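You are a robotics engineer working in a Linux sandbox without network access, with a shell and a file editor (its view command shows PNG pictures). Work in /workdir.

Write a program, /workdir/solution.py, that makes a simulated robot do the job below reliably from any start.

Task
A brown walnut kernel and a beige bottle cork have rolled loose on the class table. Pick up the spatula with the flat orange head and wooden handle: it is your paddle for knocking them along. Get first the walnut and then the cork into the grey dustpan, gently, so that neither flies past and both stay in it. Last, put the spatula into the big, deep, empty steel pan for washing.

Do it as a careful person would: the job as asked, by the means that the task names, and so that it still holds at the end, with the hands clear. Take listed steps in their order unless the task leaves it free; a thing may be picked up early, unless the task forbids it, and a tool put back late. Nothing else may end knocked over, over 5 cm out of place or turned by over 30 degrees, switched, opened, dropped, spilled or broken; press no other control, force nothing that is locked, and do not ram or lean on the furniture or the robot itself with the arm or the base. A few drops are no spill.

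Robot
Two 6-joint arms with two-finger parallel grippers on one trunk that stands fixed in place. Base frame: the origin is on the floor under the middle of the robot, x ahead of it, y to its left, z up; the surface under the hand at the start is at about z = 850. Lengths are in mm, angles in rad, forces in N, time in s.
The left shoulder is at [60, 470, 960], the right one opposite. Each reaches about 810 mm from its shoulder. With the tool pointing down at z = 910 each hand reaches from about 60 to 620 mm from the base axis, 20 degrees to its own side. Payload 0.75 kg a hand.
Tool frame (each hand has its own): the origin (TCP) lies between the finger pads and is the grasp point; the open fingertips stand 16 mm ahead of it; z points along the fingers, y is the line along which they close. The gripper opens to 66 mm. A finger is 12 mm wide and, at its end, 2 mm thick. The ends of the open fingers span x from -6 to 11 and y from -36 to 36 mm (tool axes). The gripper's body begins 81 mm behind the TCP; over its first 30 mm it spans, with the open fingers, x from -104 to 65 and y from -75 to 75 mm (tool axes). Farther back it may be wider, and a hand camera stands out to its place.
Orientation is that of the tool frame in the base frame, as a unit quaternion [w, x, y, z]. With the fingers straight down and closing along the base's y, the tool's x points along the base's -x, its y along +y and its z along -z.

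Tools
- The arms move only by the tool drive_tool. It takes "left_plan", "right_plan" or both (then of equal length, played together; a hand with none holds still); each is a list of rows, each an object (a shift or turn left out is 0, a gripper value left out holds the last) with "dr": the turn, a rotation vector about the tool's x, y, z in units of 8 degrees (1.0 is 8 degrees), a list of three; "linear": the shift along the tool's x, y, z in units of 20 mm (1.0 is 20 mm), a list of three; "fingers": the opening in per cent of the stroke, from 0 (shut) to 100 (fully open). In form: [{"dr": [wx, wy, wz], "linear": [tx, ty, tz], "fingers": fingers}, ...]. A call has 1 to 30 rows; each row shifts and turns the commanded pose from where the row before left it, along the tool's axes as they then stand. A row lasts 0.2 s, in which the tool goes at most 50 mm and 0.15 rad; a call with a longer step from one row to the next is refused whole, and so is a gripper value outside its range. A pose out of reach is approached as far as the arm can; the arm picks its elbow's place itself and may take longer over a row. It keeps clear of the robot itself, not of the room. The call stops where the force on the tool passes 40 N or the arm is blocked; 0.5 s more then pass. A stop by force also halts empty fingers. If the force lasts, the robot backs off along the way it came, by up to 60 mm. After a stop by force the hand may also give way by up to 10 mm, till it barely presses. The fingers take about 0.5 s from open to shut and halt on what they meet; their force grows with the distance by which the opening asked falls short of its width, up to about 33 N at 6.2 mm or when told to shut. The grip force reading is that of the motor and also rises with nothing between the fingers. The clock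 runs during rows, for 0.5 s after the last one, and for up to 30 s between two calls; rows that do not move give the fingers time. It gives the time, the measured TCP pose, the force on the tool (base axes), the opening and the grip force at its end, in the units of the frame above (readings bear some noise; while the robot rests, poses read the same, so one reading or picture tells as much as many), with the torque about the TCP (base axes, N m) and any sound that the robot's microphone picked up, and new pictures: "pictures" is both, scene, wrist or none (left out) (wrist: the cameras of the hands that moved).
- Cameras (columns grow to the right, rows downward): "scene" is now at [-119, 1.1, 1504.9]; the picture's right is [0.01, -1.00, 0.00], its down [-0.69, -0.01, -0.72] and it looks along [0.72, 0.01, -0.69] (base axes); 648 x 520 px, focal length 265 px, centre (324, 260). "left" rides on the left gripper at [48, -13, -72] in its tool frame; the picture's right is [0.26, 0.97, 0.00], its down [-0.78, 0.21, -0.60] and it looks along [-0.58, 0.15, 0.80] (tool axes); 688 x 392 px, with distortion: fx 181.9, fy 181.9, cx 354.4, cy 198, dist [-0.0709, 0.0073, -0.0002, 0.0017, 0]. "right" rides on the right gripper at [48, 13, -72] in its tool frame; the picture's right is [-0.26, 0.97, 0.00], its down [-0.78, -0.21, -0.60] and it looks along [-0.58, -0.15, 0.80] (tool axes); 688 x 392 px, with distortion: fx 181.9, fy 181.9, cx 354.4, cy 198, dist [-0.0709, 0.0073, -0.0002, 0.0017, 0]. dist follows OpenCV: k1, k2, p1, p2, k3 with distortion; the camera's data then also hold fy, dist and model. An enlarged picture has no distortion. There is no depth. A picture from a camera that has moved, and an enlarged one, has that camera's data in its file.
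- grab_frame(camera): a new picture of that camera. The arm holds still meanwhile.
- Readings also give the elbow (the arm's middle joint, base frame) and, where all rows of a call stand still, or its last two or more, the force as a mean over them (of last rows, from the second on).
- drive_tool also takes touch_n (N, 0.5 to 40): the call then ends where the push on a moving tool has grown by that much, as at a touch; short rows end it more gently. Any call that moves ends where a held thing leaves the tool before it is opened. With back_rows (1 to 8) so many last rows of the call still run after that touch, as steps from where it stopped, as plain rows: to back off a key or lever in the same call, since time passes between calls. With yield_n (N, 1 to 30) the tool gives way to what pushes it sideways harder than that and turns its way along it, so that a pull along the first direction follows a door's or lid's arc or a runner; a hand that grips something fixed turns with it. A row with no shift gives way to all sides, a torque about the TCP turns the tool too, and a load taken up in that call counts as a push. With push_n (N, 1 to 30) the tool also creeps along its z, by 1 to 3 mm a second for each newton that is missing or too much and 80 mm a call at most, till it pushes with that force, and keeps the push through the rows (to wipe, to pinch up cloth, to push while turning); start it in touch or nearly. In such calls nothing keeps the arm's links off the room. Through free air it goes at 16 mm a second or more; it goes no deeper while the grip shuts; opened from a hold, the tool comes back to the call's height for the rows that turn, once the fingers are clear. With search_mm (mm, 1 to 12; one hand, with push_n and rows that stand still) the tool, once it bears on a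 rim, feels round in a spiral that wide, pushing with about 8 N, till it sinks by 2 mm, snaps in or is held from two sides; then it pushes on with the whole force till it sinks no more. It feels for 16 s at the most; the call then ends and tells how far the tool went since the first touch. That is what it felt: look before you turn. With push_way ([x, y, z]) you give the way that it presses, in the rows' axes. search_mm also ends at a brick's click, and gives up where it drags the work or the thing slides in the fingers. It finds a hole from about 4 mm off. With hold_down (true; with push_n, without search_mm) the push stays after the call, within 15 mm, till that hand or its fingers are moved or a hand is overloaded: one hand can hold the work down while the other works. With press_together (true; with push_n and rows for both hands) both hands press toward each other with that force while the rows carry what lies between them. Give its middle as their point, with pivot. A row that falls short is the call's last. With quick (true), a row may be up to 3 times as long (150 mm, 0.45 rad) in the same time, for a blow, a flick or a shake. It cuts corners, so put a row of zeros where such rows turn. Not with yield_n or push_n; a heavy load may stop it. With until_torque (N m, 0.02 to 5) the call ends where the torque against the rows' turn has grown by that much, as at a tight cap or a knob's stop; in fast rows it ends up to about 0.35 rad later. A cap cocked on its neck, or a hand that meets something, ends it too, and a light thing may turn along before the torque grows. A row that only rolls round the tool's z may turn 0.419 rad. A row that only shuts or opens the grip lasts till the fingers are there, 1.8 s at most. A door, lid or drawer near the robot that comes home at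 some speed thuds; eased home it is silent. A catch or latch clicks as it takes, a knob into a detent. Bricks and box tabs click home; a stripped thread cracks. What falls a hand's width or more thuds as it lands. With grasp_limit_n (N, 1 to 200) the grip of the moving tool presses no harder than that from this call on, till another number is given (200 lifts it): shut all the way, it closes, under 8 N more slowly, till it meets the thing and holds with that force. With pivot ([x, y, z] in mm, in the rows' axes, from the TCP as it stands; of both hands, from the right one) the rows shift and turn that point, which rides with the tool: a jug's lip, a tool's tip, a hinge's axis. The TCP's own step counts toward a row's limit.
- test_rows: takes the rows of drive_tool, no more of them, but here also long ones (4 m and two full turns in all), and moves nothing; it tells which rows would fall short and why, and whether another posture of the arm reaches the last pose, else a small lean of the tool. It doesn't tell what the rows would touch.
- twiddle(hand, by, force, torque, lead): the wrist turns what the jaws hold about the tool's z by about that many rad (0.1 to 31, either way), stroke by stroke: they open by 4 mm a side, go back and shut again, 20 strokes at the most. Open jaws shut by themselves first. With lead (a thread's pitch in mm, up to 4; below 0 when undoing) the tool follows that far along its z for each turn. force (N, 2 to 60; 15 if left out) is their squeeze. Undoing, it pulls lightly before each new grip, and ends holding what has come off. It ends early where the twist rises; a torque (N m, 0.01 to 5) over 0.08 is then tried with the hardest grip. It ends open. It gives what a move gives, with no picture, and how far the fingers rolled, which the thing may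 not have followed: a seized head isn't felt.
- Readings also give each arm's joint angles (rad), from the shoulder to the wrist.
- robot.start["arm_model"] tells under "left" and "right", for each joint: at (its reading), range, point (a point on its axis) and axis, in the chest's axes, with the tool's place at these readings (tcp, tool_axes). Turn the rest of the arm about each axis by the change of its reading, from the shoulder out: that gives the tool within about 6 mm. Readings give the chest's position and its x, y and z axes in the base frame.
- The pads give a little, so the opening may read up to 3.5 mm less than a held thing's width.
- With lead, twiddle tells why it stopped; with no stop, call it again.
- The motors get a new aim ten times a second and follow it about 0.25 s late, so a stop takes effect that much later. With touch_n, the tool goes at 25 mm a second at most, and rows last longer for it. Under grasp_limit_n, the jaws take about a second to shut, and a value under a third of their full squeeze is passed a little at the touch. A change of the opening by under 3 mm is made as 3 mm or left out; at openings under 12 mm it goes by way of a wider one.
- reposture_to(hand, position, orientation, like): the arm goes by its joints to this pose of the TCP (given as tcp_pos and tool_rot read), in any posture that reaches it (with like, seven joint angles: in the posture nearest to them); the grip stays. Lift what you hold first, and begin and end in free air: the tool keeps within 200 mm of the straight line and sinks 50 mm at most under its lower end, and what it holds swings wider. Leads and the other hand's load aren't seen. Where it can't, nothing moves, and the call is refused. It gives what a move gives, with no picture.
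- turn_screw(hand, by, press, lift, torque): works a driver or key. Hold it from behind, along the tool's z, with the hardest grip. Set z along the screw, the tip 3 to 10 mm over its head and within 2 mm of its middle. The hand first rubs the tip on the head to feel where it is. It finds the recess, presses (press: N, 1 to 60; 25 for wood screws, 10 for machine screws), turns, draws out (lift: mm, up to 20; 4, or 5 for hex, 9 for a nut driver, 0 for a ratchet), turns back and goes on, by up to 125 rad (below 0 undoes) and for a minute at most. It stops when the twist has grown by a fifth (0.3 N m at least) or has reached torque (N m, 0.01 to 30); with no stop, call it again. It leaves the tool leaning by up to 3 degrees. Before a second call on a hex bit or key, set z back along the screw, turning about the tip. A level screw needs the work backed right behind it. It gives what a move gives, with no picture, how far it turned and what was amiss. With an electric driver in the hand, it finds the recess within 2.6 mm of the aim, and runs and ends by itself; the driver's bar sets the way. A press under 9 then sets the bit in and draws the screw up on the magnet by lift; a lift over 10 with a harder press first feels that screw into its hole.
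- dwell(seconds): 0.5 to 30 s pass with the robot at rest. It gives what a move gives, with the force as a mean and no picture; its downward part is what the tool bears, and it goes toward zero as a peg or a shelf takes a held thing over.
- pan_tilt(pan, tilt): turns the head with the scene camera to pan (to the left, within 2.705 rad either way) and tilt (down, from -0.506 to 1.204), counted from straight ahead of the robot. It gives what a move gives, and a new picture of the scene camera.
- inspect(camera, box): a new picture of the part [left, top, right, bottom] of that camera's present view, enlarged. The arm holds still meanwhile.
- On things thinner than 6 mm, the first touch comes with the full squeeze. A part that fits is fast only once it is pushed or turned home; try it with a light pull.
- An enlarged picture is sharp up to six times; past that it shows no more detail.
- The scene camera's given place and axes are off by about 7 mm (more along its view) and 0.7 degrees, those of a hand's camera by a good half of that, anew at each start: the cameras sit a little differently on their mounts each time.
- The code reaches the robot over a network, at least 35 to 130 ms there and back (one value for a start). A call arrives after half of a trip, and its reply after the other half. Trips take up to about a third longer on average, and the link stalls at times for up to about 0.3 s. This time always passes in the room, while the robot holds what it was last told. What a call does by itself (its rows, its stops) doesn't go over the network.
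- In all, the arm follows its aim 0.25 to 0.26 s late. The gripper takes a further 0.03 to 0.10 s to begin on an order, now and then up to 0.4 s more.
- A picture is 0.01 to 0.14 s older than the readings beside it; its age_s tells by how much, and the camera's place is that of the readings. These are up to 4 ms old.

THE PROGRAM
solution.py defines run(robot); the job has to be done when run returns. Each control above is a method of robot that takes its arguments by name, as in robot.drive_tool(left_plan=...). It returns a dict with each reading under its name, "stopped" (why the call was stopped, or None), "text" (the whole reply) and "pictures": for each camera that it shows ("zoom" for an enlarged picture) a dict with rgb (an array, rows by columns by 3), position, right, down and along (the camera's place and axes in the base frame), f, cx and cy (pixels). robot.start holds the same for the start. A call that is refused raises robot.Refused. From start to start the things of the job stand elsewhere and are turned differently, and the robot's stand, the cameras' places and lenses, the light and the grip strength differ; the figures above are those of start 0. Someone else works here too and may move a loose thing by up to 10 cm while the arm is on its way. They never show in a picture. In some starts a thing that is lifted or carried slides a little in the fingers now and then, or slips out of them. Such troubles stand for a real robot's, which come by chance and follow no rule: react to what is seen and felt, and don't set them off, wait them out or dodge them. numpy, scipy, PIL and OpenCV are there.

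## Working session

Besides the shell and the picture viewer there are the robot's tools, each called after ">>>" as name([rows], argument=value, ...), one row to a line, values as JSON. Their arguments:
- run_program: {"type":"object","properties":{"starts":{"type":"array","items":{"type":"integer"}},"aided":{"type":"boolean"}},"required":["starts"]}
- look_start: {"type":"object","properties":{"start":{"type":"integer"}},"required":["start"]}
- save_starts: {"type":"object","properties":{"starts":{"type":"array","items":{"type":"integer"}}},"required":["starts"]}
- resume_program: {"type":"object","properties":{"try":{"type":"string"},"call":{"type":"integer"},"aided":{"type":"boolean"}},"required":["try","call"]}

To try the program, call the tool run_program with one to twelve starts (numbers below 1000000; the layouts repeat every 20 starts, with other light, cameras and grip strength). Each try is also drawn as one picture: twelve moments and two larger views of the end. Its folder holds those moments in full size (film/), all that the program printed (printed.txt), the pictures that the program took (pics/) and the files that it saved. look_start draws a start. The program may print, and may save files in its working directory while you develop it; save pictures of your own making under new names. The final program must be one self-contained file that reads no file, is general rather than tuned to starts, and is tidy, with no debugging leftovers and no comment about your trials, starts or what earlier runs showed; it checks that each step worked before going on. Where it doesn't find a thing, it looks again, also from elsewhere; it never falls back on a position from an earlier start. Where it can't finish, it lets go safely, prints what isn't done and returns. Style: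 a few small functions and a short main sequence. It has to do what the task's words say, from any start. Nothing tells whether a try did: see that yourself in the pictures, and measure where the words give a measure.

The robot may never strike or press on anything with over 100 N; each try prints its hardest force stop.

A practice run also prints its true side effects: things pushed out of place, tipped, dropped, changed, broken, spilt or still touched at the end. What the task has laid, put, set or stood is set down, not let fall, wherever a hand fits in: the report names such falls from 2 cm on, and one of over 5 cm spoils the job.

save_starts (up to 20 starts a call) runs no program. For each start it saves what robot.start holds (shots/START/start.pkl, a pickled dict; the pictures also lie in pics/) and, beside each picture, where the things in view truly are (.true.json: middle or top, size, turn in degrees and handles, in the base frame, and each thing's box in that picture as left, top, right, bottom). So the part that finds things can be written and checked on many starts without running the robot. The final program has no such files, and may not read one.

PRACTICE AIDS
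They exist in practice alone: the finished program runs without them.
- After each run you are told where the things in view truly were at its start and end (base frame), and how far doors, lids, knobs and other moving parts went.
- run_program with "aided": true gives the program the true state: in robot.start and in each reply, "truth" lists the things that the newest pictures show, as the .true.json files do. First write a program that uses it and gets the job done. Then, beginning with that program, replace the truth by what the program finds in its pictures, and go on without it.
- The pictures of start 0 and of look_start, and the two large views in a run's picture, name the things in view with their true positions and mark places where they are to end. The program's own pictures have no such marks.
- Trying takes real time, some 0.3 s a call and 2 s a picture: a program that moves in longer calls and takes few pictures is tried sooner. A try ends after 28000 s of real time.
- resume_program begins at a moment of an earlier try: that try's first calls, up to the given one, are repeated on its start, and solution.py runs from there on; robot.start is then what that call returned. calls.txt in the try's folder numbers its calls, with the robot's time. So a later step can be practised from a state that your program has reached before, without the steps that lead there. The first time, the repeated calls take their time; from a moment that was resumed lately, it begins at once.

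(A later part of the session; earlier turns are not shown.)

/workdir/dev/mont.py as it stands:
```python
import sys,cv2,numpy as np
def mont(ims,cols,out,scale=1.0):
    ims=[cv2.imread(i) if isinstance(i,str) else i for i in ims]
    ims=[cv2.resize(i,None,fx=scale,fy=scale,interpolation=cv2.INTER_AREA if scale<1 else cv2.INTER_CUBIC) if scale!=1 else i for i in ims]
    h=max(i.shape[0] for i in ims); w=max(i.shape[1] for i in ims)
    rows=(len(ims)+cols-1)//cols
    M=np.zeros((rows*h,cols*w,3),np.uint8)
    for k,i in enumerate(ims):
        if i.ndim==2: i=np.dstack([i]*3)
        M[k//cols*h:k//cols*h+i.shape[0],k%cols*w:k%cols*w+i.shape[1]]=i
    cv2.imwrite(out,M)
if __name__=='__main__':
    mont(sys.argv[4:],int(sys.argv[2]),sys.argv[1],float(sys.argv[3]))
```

View /workdir/v/a.png

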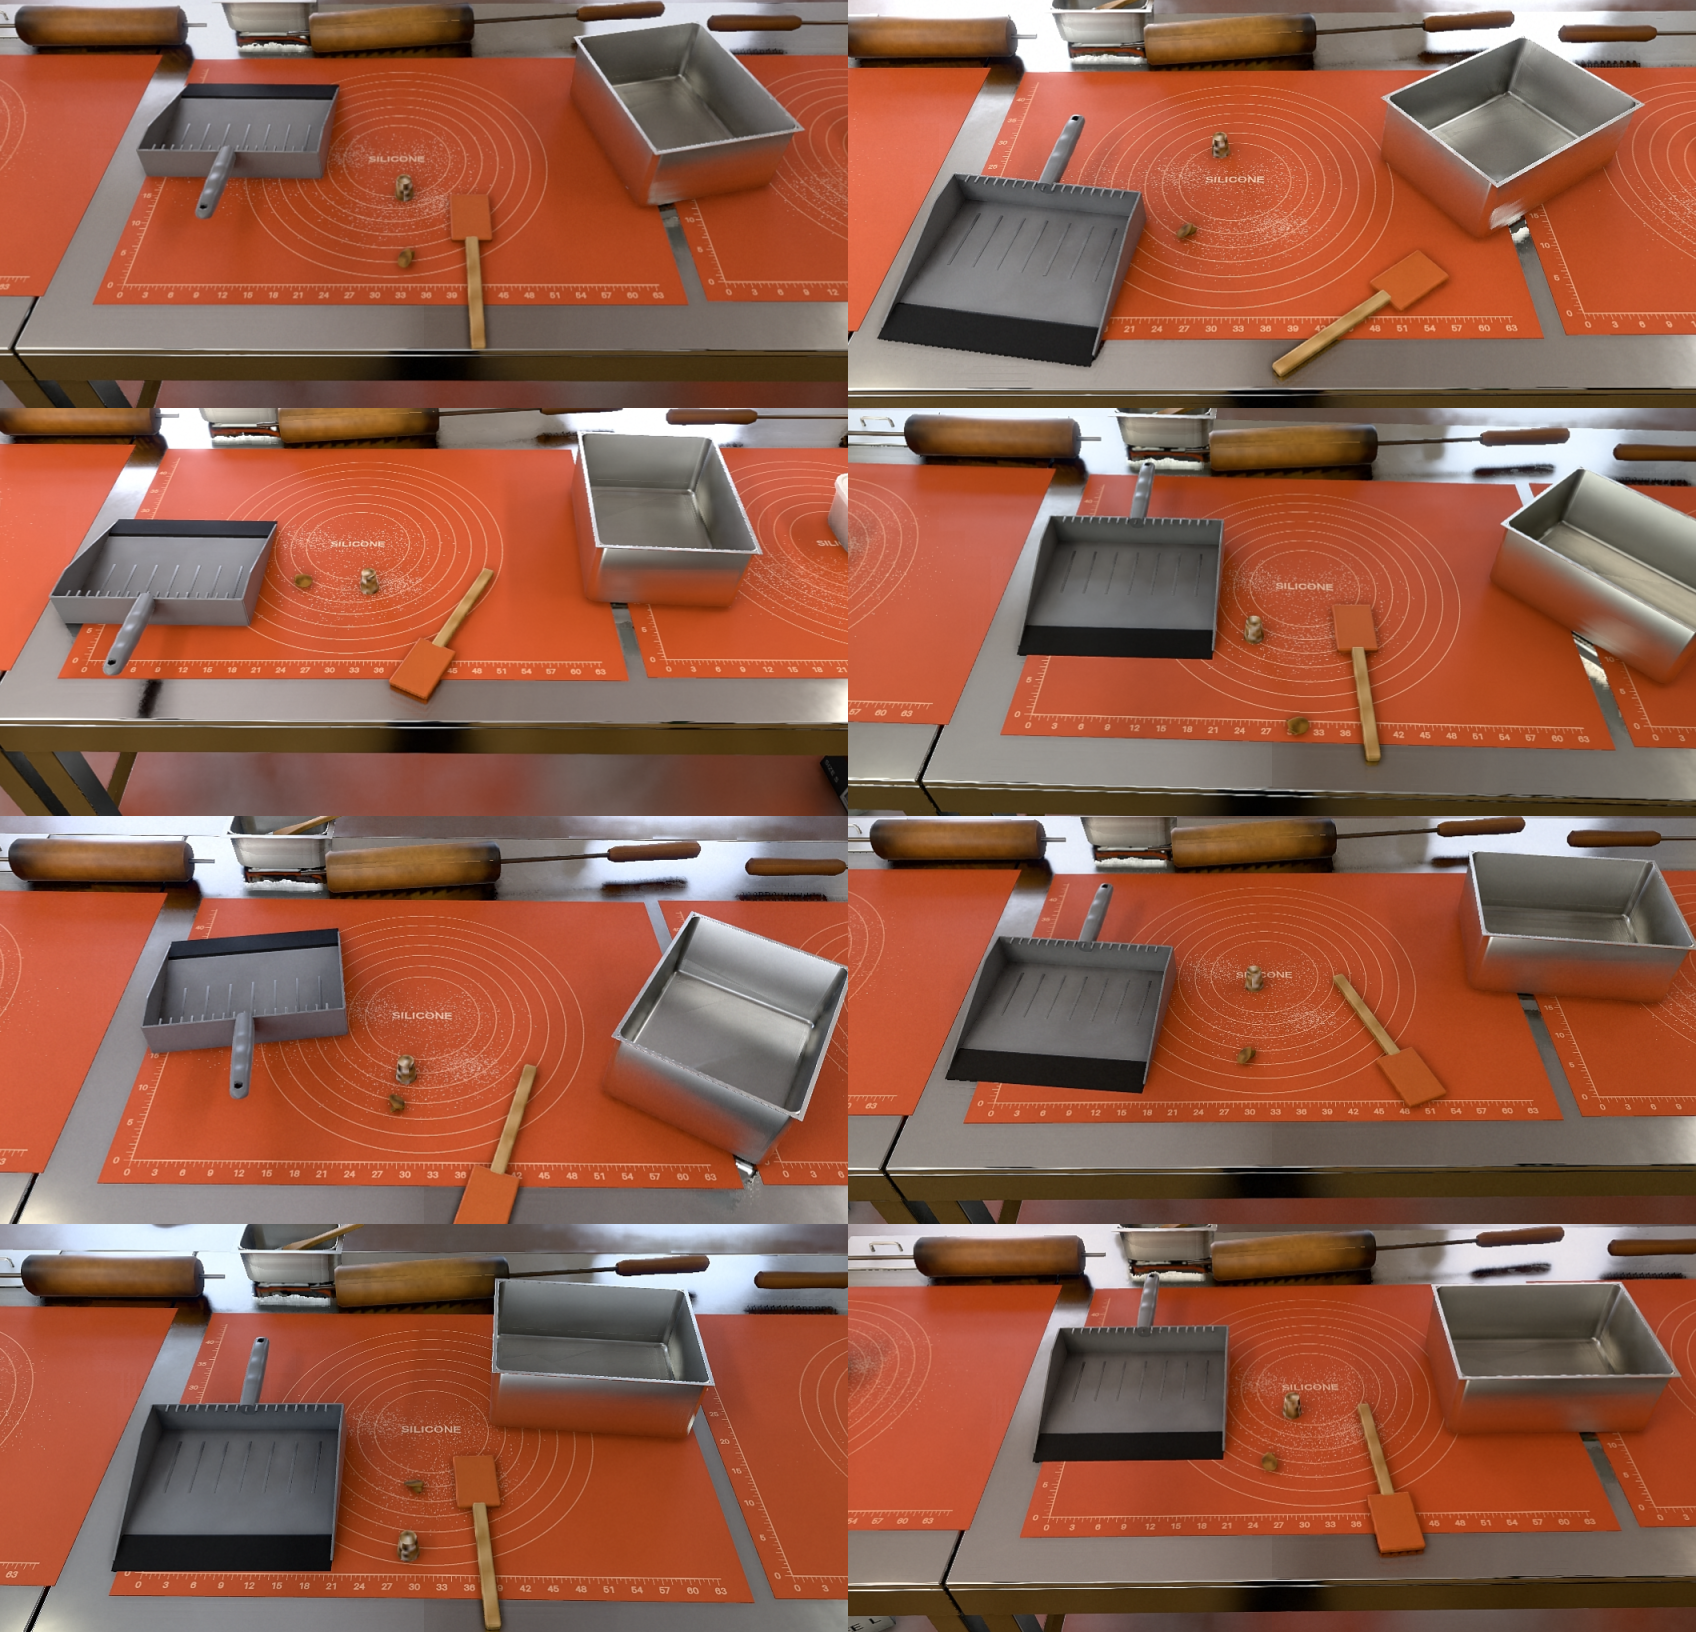

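```bash
cd /workdir; ls; cat src/a_geom.py
```

```text
dev
pics
runs
shots
solution.py
src
start0
tools_truth.py
v
import cv2
import numpy as np
from scipy import ndimage
from scipy.optimize import least_squares
from scipy.sparse import csr_matrix
from scipy.sparse.csgraph import dijkstra
from scipy.spatial.transform import Rotation

rad = np.radians
UP = np.array([0.0, 0.0, 1.0])
TABLE = 851.0                                   # top of the mat

# The arms: shoulders, link lengths, joint ranges, and how far a joint lags when it runs up or down.
SIDE = {"left": -1, "right": 1}
SHOULDER = {"left": np.array([60.0, 470, 960]), "right": np.array([60.0, -470, 960])}
UPPER_ARM, FOREARM, HAND, CRANK = 305.9, 300.0, 199.8, 0.1974
Q_LOW, Q_HIGH = rad([-100, -95, 6, -168, 7, -168]), rad([120, 66, 170, 168, 121, 168])
LAG_UP, LAG_DOWN = rad([-0.15, -0.6, -0.45, -0.3, -0.1, -0.2]), rad([0.15, 1.7, 0.55, 0.4, 0.55, 0.2])


class Trouble(Exception):
    """A step of the job could not be done."""


# ---------------------------------------------------------------- geometry

def turn(vector):
    return Rotation.from_rotvec(vector).as_matrix()


def turn_y(angle):
    return turn(np.multiply.outer(angle, [0, 1.0, 0]))


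def turn_z(angle):
    return turn(np.multiply.outer(angle, UP))


def heading(angle):
    return np.stack([np.cos(angle), np.sin(angle), np.zeros_like(angle, float)], -1)


def lifted(xy, height=0.0):
    """The points at this height over the table."""
    xy = np.asarray(xy, float)[..., :2]
    return np.concatenate([xy, np.full_like(xy[..., :1], TABLE + height)], -1)


def forward(side, q):
    """TCP and tool axes for six joint angles."""
    s = SIDE[side]
    swing = turn_z(s * q[0])
    fore = swing @ turn_y(q[1] + q[2])
    axes = fore @ turn_z(s * q[3]) @ turn_y(q[4]) @ turn_z(s * q[5])
    elbow = SHOULDER[side] + UPPER_ARM * (swing @ turn_y(q[1] + CRANK))[:, 2]
    return elbow + FOREARM * fore[:, 2] + HAND * axes[:, 2], axes


def inverse(side, tcp, axes):
    """Joint angles (elbow up, wrist unflipped) for one or many TCPs; NaN beyond reach."""
    s = SIDE[side]
    w = tcp - HAND * axes[:, 2] - SHOULDER[side]
    d = np.linalg.norm(w, axis=-1)
    swing, lean = np.arctan2(w[..., 1], w[..., 0]), np.arccos(w[..., 2] / d)
    with np.errstate(invalid="ignore"):
        upper = lean - np.arccos((UPPER_ARM ** 2 + d * d - FOREARM ** 2) / (2 * UPPER_ARM * d)) - CRANK
        fore = lean + np.arccos((FOREARM ** 2 + d * d - UPPER_ARM ** 2) / (2 * FOREARM * d))
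    fz = heading(swing) * np.sin(fore)[..., None] + UP * np.cos(fore)[..., None]
    fy = heading(swing + np.pi / 2)
    mx, my, mz = np.cross(fy, fz) @ axes, fy @ axes, fz @ axes
    return np.stack([s * swing, upper, fore - upper, s * np.arctan2(my[..., 2], mx[..., 2]),
                     np.arccos(np.clip(mz[..., 2], -1, 1)), s * np.arctan2(mz[..., 1], -mz[..., 0])], -1)


def joint_room(q):
    """Distance to the nearest end of a joint's range; negative where the pose can't be taken."""
    return np.nan_to_num(np.minimum(q - Q_LOW, Q_HIGH - q), nan=-1).min(-1)


# ---------------------------------------------------------------- cameras

class View:
    """A picture with its camera's place, axes (right, down, along) and lens."""

    def __init__(self, rgb, place, axes, f, centre, dist=None):
        self.rgb, self.place, self.axes, self.f, self.centre, self.dist = rgb, place, axes, f, centre, dist

    @classmethod
    def of(cls, picture):
        axes = Rotation.from_matrix(np.column_stack([picture[k] for k in ("right", "down", "along")])).as_matrix()
        return cls(picture["rgb"], np.array(picture["position"], float), axes, picture["f"],
                   np.array([picture["cx"], picture["cy"]]) - 0.5, picture.get("dist"))

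    def placed(self, place, axes):
        return View(self.rgb, place, axes, self.f, self.centre, self.dist)

    def pixels(self, points):
        d = (points - self.place) @ self.axes
        depth = np.where(d[..., 2] > 0.35 * np.linalg.norm(d, axis=-1), d[..., 2], np.nan)
        x, y = d[..., 0] / depth, d[..., 1] / depth
        if self.dist is not None:
            k1, k2, p1, p2, k3 = self.dist
            r2 = x * x + y * y
            g = 1 + r2 * (k1 + r2 * (k2 + r2 * k3))
            x, y = x * g + 2 * p1 * x * y + p2 * (r2 + 2 * x * x), y * g + p1 * (r2 + 2 * y * y) + 2 * p2 * x * y
        return np.nan_to_num(np.stack([x, y], -1) * self.f + self.centre, nan=-1e4)

    def ground(self, pixels, height=0.0):
        """Where the rays of these pixels (of an undistorted picture) meet a level plane."""
        xy = (np.asarray(pixels, float) - self.centre) / self.f
        return meet(self.place, np.concatenate([xy, np.ones_like(xy[..., :1])], -1) @ self.axes.T, height)

    def sample(self, points, image=None):
        """The image's values at these points in space; zero outside the picture."""
        image = self.rgb if image is None else image
        uv = self.pixels(points).astype(np.float32)
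        flat = uv.reshape(-1, uv.shape[-2], 2)
        values = cv2.remap(image, flat[..., 0], flat[..., 1], cv2.INTER_LINEAR)
        return values.reshape(uv.shape[:-1] + image.shape[2:])


def meet(origin, rays, height=0.0):
    return origin + rays * ((TABLE + height - origin[2]) / rays[..., 2:])


def table_grid(xs, ys, height=0.0):
    return lifted(np.stack(np.meshgrid(xs, ys, indexing="ij"), -1), height)


def orange(rgb):
    r, g, b = np.moveaxis(rgb.astype(np.float32), -1, 0)
    return (g < 0.56 * r) & (b < 0.5 * r) & (r > 80)


def blur(image, sigma):
    return cv2.GaussianBlur(image.astype(np.float32), (0, 0), sigma)


def mat_print(rgb):
    """The white print on the mat in a top view, and where the mat shows."""
    box = np.ones((7, 7), np.uint8)
    mat = cv2.erode(cv2.morphologyEx(orange(rgb).astype(np.uint8), cv2.MORPH_CLOSE, box), box)
    white = np.log(rgb[..., 1:].sum(-1, dtype=np.float32) + 8) * mat
    fine, coarse = (blur(white, s) / (blur(mat, s) + 1e-3) for s in (1, 4))
    return (fine - coarse) * mat, mat


def match_print(seen, known, grid, reach, half):
    """Patches of the print in one top view, where they lie in the other, and how sharply."""
    (a, a_mat), (b, b_mat) = seen, known
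    edge, found = half + reach, []
    for i in range(edge, a.shape[0] - edge, half):
        for j in range(edge, a.shape[1] - edge, half):
            patch = np.s_[i - half:i + half, j - half:j + half]
            if a_mat[patch].mean() < 0.5 or b_mat[patch].mean() < 0.4:
                continue
            s = cv2.matchTemplate(b[i - edge:i + edge, j - edge:j + edge], a[patch], cv2.TM_CCORR_NORMED)
            m, n = np.unravel_index(s.argmax(), s.shape)
            if s[m, n] < 0.35 or min(m, n) == 0 or max(m, n) == 2 * reach:
                continue
            p = s[m - 1:m + 2, n - 1:n + 2].astype(float)
            cross = (p[0, 2] + p[2, 0] - p[0, 0] - p[2, 2]) / 4
            bend = np.array([[2 * p[1, 1] - p[0, 1] - p[2, 1], cross], [cross, 2 * p[1, 1] - p[1, 0] - p[1, 2]]])
            sharp, ways = np.linalg.eigh(bend)
            if sharp[0] > 1e-4:
                fraction = np.linalg.solve(bend, [p[2, 1] - p[0, 1], p[1, 2] - p[1, 0]]) / 2
                shift = np.clip(fraction, -1, 1) + [m - reach, n - reach]
                found.append((grid[i, j], grid[i, j] + [*shift, 0], (ways * np.sqrt(sharp / sharp[1])).T * s[m, n]))
    return [np.array(column) for column in zip(*found)]


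class Calibration:
    """What the readings don't tell: the errors of the head camera, the joints and the hand cameras.

    They are estimated, picture by picture, from the print on the mat as head and hands see it.
    For each arm: joint offsets, the play in the present posture, the camera's mount, the shoulder's place.
    """
    ARM_SPREAD = np.r_[rad([1.2, 1.2, 1.2, 2.5, 2.5, 2.5]), rad([0.15, 0.12, 0.15, 0.4, 0.3, 0.3]),
                       rad([0.35] * 3), [3.0] * 3, [2.0] * 3]
    GRID = table_grid(np.arange(190.0, 910), np.arange(-500.0, 620))

    def __init__(self):
        spread = np.r_[rad([0.6] * 3), [6.0] * 3, self.ARM_SPREAD, self.ARM_SPREAD]
        self.x, self.cov, self.pictures = np.zeros(len(spread)), np.diag(spread ** 2), {"left": 0, "right": 0}

    @staticmethod
    def start(side):
        return 6 if side == "left" else 27

    def head(self, view, x=None):
        x = self.x if x is None else x
        return view.placed(view.place + x[3:6], turn(x[:3]) @ view.axes)

    def arm(self, side, x=None):
        """Joint offsets, camera turn, camera shift and shoulder shift."""
        a = (self.x if x is None else x)[self.start(side):]
        return a[:6] + a[6:12], a[12:15], a[15:18], a[18:21]

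    def hand(self, side, q, mounted, x=None):
        """The true view of a hand camera that is given in the tool frame."""
        offsets, tilt, shift, base = self.arm(side, x)
        tcp, axes = forward(side, q + offsets)
        return mounted.placed(tcp + base + axes @ (mounted.place + shift), axes @ turn(tilt) @ mounted.axes)

    def update(self, side, q, mounted, overview):
        """Learn from one hand picture; False if the print wasn't recognised in it."""
        play = self.start(side) + np.arange(6, 12)
        mean, cov = self.x.copy(), self.cov.copy()
        mean[play], cov[play], cov[:, play] = 0, 0, 0
        cov[play, play] = self.ARM_SPREAD[6:12] ** 2
        root, z = np.linalg.cholesky(cov), np.zeros(len(mean))
        wide = [(50, 45, (12, 5, 2))] if self.pictures[side] < 3 else []
        for reach, half, scales in wide + [(14, 30, (3, 1)), (4, 25, (0.6,))]:
            x = mean + root @ z
            head, hand = self.head(overview, x), self.hand(side, q, mounted, x)
            found = match_print(mat_print(hand.sample(self.GRID)), mat_print(head.sample(self.GRID)), self.GRID, reach, half)
            if not found or len(found[0]) < 12:
                return False
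            rays = (found[0] - hand.place) @ hand.axes, (found[1] - head.place) @ head.axes

            def misfit(z):
                views = self.hand(side, q, mounted, mean + root @ z), self.head(overview, mean + root @ z)
                a, b = (meet(v.place, r @ v.axes.T)[:, :2] for v, r in zip(views, rays))
                return np.einsum("nij,nj->ni", found[2], a - b)

            def cost(z, scale):
                e = misfit(z)
                return np.r_[(e / np.sqrt(0.4 * scale ** 2 + 0.4 * (e ** 2).sum(1, keepdims=True))).ravel(), z]

            for scale in scales:
                fit = least_squares(cost, z, args=(scale,), max_nfev=12)
                z = fit.x
        good = np.linalg.norm(misfit(z), axis=1) < 0.6
        DEBUG('sight', side, good.sum(), len(good), round(z @ z, 1))
        if good.sum() < 25 or good.mean() < 0.55:
            return False
        self.x, self.cov = mean + root @ z, root @ np.linalg.inv(fit.jac.T @ fit.jac) @ root.T
        self.pictures[side] += 1
        return True
```

```bash
cd /workdir; cat src/b_arm.py; cat dev/dbg.py; cat dev/e4.py; cat dev/data.py; cat dev/sheet.py
```

```text
# ---------------------------------------------------------------- the arms

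class Arm:
    """One arm, moved in true coordinates, with the friction of its joints allowed for."""

    def __init__(self, robot, side, calibration):
        self.robot, self.side, self.calibration = robot, side, calibration
        self.take(robot.start)
        tcp, axes = forward(side, self.q)
        view = View.of(robot.start["pictures"][side])
        self.mount = view.placed((view.place - tcp) @ axes, axes.T @ view.axes)
        self.lag = np.array([LAG_DOWN, LAG_UP])
        self.way, self.aim = np.zeros(6), self.q

    def take(self, reply):
        side = self.side
        rough = np.delete(reply[side + "_joint angles"], 2)
        axes = Rotation.from_quat(np.roll(reply[side + "_tool_rot"], -1)).as_matrix()
        fine = inverse(side, np.array(reply[side + "_tcp_pos"], float), axes)
        self.q = fine if np.abs(fine - rough).max() < 0.02 else rough
        self.gap, self.force = reply[side + "_finger_gap"], np.array(reply[side + "_contact_force"])
        self.reply = reply

    def pose(self, q=None):
        offsets, _, _, base = self.calibration.arm(self.side)
        tcp, axes = forward(self.side, (self.q if q is None else q) + offsets)
        return tcp + base, axes

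    def joints(self, tcp, axes):
        offsets, _, _, base = self.calibration.arm(self.side)
        return inverse(self.side, tcp - base, axes) - offsets

    def reposture(self, q):
        """Go by the joints; this also tells the motors' aim anew after a stop."""
        tcp, axes = forward(self.side, q)
        quaternion = np.roll(Rotation.from_matrix(axes).as_quat(), 1)
        self.take(self.robot.reposture_to(hand=self.side, position=tcp.tolist(), orientation=quaternion.tolist(),
                                          like=np.insert(q, 2, 0).tolist()))
        self.aim, self.way = q, np.clip((q - self.q) / rad(0.5), -1, 1)

    def follow(self, path, fingers=None, **options):
        """Run through these joint angles, a row for each. False if something stopped the arm."""
        path = np.array(path)
        if not np.isfinite(path).all():
            raise Trouble(f"the {self.side} arm can't reach that far")
        rows, last = [], self.q
        for q in path:
            self.way = np.clip(self.way + (q - last) / rad(0.1), -1, 1)
            aim = q - self.lag.mean(0) - self.way * (self.lag[1] - self.lag[0]) / 2
            rows += self.rows(self.aim, aim)
            self.aim, last = aim, q
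        if fingers is not None:
            rows[0]["fingers"] = fingers
        for first in range(0, len(rows), 30):
            self.take(self.robot.drive_tool(**{self.side + "_plan": rows[first:first + 30]}, **options))
            if self.reply["stopped"] or "out of reach" in self.reply["text"]:
                DEBUG('STOP', self.reply["stopped"], [l for l in self.reply["text"].split('\n') if 'reach' in l], self.force)
                self.reposture(self.q)
                return False
        error = np.clip(self.q - last, -0.02, 0.02)
        self.lag[1] += 0.35 * error * (self.way > 0.9)
        self.lag[0] += 0.35 * error * (self.way < -0.9)
        return True

    def rows(self, q0, q1):
        (p0, r0), (p1, r1) = forward(self.side, q0), forward(self.side, q1)
        shift, spin = (p1 - p0) @ r0, Rotation.from_matrix(r0.T @ r1).as_rotvec()
        if np.linalg.norm(shift) > 49 or np.linalg.norm(spin) > 0.148 or np.abs(q1 - q0).max() > 0.2:
            return self.rows(q0, (q0 + q1) / 2) + self.rows((q0 + q1) / 2, q1)
        return [{"linear": (shift / 20).tolist(), "dr": (spin / rad(8)).tolist()}]

    def line(self, tcp, axes, step=25, **options):
        """Go straight to a pose, by about `step` mm a row."""
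        start, start_axes = self.pose()
        spin = Rotation.from_matrix(start_axes.T @ axes).as_rotvec()
        count = int(max(np.linalg.norm(tcp - start) / step, np.linalg.norm(spin) / 0.1)) + 1
        return self.follow([self.joints(start + s * (tcp - start), start_axes @ turn(s * spin))
                            for s in np.arange(1, count + 1) / count], **options)

    def swing(self, q, **options):
        """Go by the joints, all in step."""
        count = int(max(np.abs(q - self.q).sum() / 0.22, np.linalg.norm(self.pose(q)[0] - self.pose()[0]) / 38)) + 1
        return self.follow(np.linspace(self.q, q, count + 1)[1:], **options)

    def settle(self, tcp, axes, point=np.zeros(3), within=(3, 3, 1.0)):
        """Correct the pose till this point of the tool is close enough to its place."""
        for _ in range(5):
            now, now_axes = self.pose()
            if np.all(np.abs(now + now_axes @ point - tcp - axes @ point) < within) or not self.line(tcp, axes):
                break

    def grip(self, fingers):
        self.take(self.robot.drive_tool(**{self.side + "_plan": [{"fingers": fingers}]}))

    def picture(self):
        view = View.of(self.robot.grab_frame(camera=self.side)["pictures"][self.side])
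        return view.placed(self.mount.place, self.mount.axes)


class Head:
    """The scene camera, held still over the table."""

    def __init__(self, robot, calibration):
        self.robot, self.calibration = robot, calibration
        self.wide = View.of(robot.pan_tilt(pan=0.0, tilt=0.8)["pictures"]["scene"])

    def enlarge(self, middle, f):
        half = np.array([324, 260]) * self.wide.f / f
        middle = np.clip(middle, half, np.array([648, 520]) - half)
        box = np.round(np.r_[middle - half, middle + half]).astype(int).tolist()
        return View.of(self.robot.inspect(camera="scene", box=box)["pictures"]["zoom"])

    def look_at(self, point, f=1400):
        return self.calibration.head(self.enlarge(self.calibration.head(self.wide).pixels(point), f))

    def survey(self, f=860):
        """The whole work place in one picture, joined from two enlarged ones; not yet calibrated."""
        joined = View(np.zeros((510, 1260, 3), np.uint8), self.wide.place, self.wide.axes, f, np.array([630.0, 255.0]))
        points = joined.ground(np.stack(np.meshgrid(np.arange(1260), np.arange(510)), -1))
        for part in (np.s_[:, :630], np.s_[:, 630:]):
            middle = self.wide.pixels(points[part][255, 315])
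            joined.rgb[part] = self.enlarge(middle, f).sample(points[part])
        return joined
import pickle as _pk, time as _time
np.set_printoptions(precision=1, suppress=True, linewidth=170)
_LOG=[]; _OUT=[]; _T0=_time.time()
def DEBUG(*a):
    s=' '.join(str(round(x,2) if isinstance(x,float) else x) for x in a)
    _OUT.append(s)
    if globals().get('ECHO'): print(s)
    else:
        with open('debug.txt','a') as f: f.write(s+'\n')
def KEEP(tag,**k): _LOG.append((tag,k))
def DUMP():
    _pk.dump(_LOG,open('log.pkl','wb'))
ALPHA=rad(50); LEVER=175.
def tool_for(a,m,alpha):
    z=np.cos(alpha)*a+np.sin(alpha)*m; x=np.cos(alpha)*m-np.sin(alpha)*a
    return np.column_stack([x,np.cross(z,x),z])
def run(robot):
    try: run2(robot)
    finally: DUMP()
def run2(robot):
    cal=Calibration(); L,R=Arm(robot,'left',cal),Arm(robot,'right',cal)
    for a in (L,R): a.reposture(rad([0,-25,87,0,115,0]))
    head=Head(robot,cal); ov=head.survey(); KEEP('survey',v=vars(ov))
    T={}
    def upd(r):
        for t in r.get('truth') or []: T[t['name']]=t
    def look(p,tag=''):
        half=np.array([324,260])*head.wide.f/1300; m=head.wide.pixels(np.array(p,float))
        r=robot.inspect(camera='scene',box=np.r_[m-half,m+half].astype(int).tolist()); upd(r)
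        s=T['dough spatula']; tcp,ax=L.pose()
        KEEP('look',v=vars(cal.head(View.of(r['pictures']['zoom']))),T=dict(T),pose=(tcp,ax),tag2=tag)
        DEBUG(tag,'t',L.reply['clock'],'spat in hand',(np.array(s['centre'])-tcp)@ax,'yaw/tilt',s['yaw'],s['tilt'],s['foot_top_z'],'| wal',T['walnut kernel']['centre'],T['walnut kernel']['tilt'],'cork',T['bottle cork']['centre'],T['bottle cork']['tilt'],'dp',T['dustpan']['centre'],'gap',L.gap)
    def sight():
        v=L.picture(); KEEP('hand',v=vars(v),q=L.q); return cal.update('left',L.q,v,ov)
    upd(robot.start)
    for q in ([43,15,65,0,100,43],[40,5,95,30,30,140],[35,20,80,50,95,40],[40,20,75,-20,60,-60]):
        L.swing(rad(q)); sight()
    s=T['dough spatula']; a=heading(rad(s['yaw'])); tip=np.array(s['centre'])+a*117.5; tip[2]=TABLE+4.5
    ax=tool_for(a,-UP,ALPHA)
    low=np.array([11,0,16.]); G=np.array([6,0,12.])
    tcp=tip-a*LEVER-ax@G; tcp[2]=TABLE+1.5-(ax@low)[2]
    L.swing(L.joints(tcp+UP*70,ax),fingers=65); sight()
    L.line(tcp+UP*15,ax); L.line(tcp,ax,5); L.settle(tcp,ax,low); DEBUG('at grasp',L.pose()[0]-tcp,L.force)
    look(tip-a*100,'pre'); sight()
    p,A=L.pose(); TIP=(tip-p)@A; TIP[1]=0; al=np.arctan2(-(a@A)[0],(a@A)[2]); DEBUG('TIP',TIP,np.degrees(al),'centre',TIP-117.5*np.array([-np.sin(al),0,np.cos(al)]))
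    L.grip(0); look(tip-a*100,'shut'); KEEP('hand',v=vars(L.picture()),q=L.q)
    L.line(tcp+UP*30,ax,8); L.line(tcp+UP*150,ax); look(tip-a*100+UP*150,'lifted'); KEEP('hand',v=vars(L.picture()),q=L.q)
    def bpose(pt,ang,slant,face):
        u=heading(rad(ang)); b=rad(slant); a=-UP*np.cos(b)+u*np.sin(b); m=face*(u*np.cos(b)+UP*np.sin(b))
        ax=tool_for(a,m,al); return pt-ax@TIP,ax
    def tipnow():
        p,A=L.pose(); return p+A@TIP
    def push(name,to,slant,face,hfun=lambda p:0,gap=4):
        o=np.array(T[name]['centre'],float); d=lifted(to)-lifted(o); n=np.linalg.norm(d); u=d/n; ang=np.degrees(np.arctan2(u[1],u[0]))
        p0=lifted(o-u*38,gap)
        q=L.joints(*bpose(p0+UP*90,ang,slant,face)); DEBUG('push',name,ang,n,np.degrees(q),np.degrees(L.joints(*bpose(lifted(to,gap),ang,slant,face))))
        L.swing(q); L.line(*bpose(p0+UP*25,ang,slant,face)); sight()
        L.line(*bpose(p0+UP*3,ang,slant,face),6); L.settle(*bpose(p0,ang,slant,face),TIP); DEBUG('down',tipnow()-p0); look(p0+UP*50,'down')
        N=int((n+22)/20)+1; errs=[]
        for k in range(1,N+1):
            p=p0+u*(n+22)*k/N; p=p+UP*hfun(p)
            L.line(*bpose(p,ang,slant,face),7); errs.append((tipnow()-p)[2])
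            if k==N//2: look(p+UP*50,'mid')
        DEBUG('z errs',np.array(errs)); look(p+UP*50,'end'); sight()
        L.line(*bpose(p-u*12+UP*10,ang,slant,face),8); L.line(*bpose(p-u*12+UP*100,ang,slant,face))
    ramp=lambda p: 6*np.clip((p[0]-405)/45,0,1)
    push('walnut kernel',[365,125],0,-1)
    push('walnut kernel',[365,250],0,-1)
    push('walnut kernel',[540,290],0,1,ramp)
    push('bottle cork',[480,0],-15,-1)
    push('bottle cork',[360,80],0,-1)
    push('bottle cork',[365,240],0,-1)
    push('bottle cork',[530,240],0,1,ramp)
    look([500,250,860],'final')
import sys,glob,pickle,re,json
sys.path.insert(0,'/workdir'); sys.path.insert(0,'/workdir/dev')
exec(open('/workdir/src/a_geom.py').read()); exec(open('/workdir/dev/dbg.py').read()); ECHO=1
from mont import mont
import os
def truth(s):
    T={}
    for c in ('scene','left','right'):
        for t in json.load(open(f'/workdir/shots/{s%20}/pics/000_{c}.true.json'))['things']:
            T.setdefault(t['name'],t)
    return T
def mk(d): return View(d['rgb'],d['place'],d['axes'],d['f'],d['centre'],d['dist'])
def surveys(pat='00[67]_*'):
    for d in sorted(glob.glob('/workdir/runs/'+pat),key=lambda d:int(d.split('start')[1])):
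        if not os.path.exists(d+'/log.pkl'): continue
        s=int(d.split('start')[1]); L=pickle.load(open(d+'/log.pkl','rb'))
        cal=Calibration(); cs=[k['x'] for t,k in L if t=='cal']
        if cs: cal.x=cs[0]
        yield s,cal.head(mk([k for t,k in L if t=='survey'][0]['v'])),truth(s)
import sys,pickle,cv2,numpy as np
sys.path.insert(0,'/workdir/dev')
from mont import mont
def sheet(run,tag,cols,scale,sel=None,out='/workdir/v/a.png'):
    L=pickle.load(open(run+'/log.pkl','rb')); ims=[]
    for i,(t,k) in enumerate([x for x in L if x[0]==tag]):
        if sel and i not in sel: continue
        im=np.ascontiguousarray(k['v']['rgb'][...,::-1]); cv2.putText(im,f"{i} {k.get('tag2','')}",(5,28),0,0.9,(0,255,0),2); ims.append(im)
    mont(ims,cols,out,scale)
if __name__=='__main__':
    sheet(sys.argv[1],sys.argv[2],int(sys.argv[3]),float(sys.argv[4]),eval(sys.argv[5]) if len(sys.argv)>5 else None,*sys.argv[6:])
```

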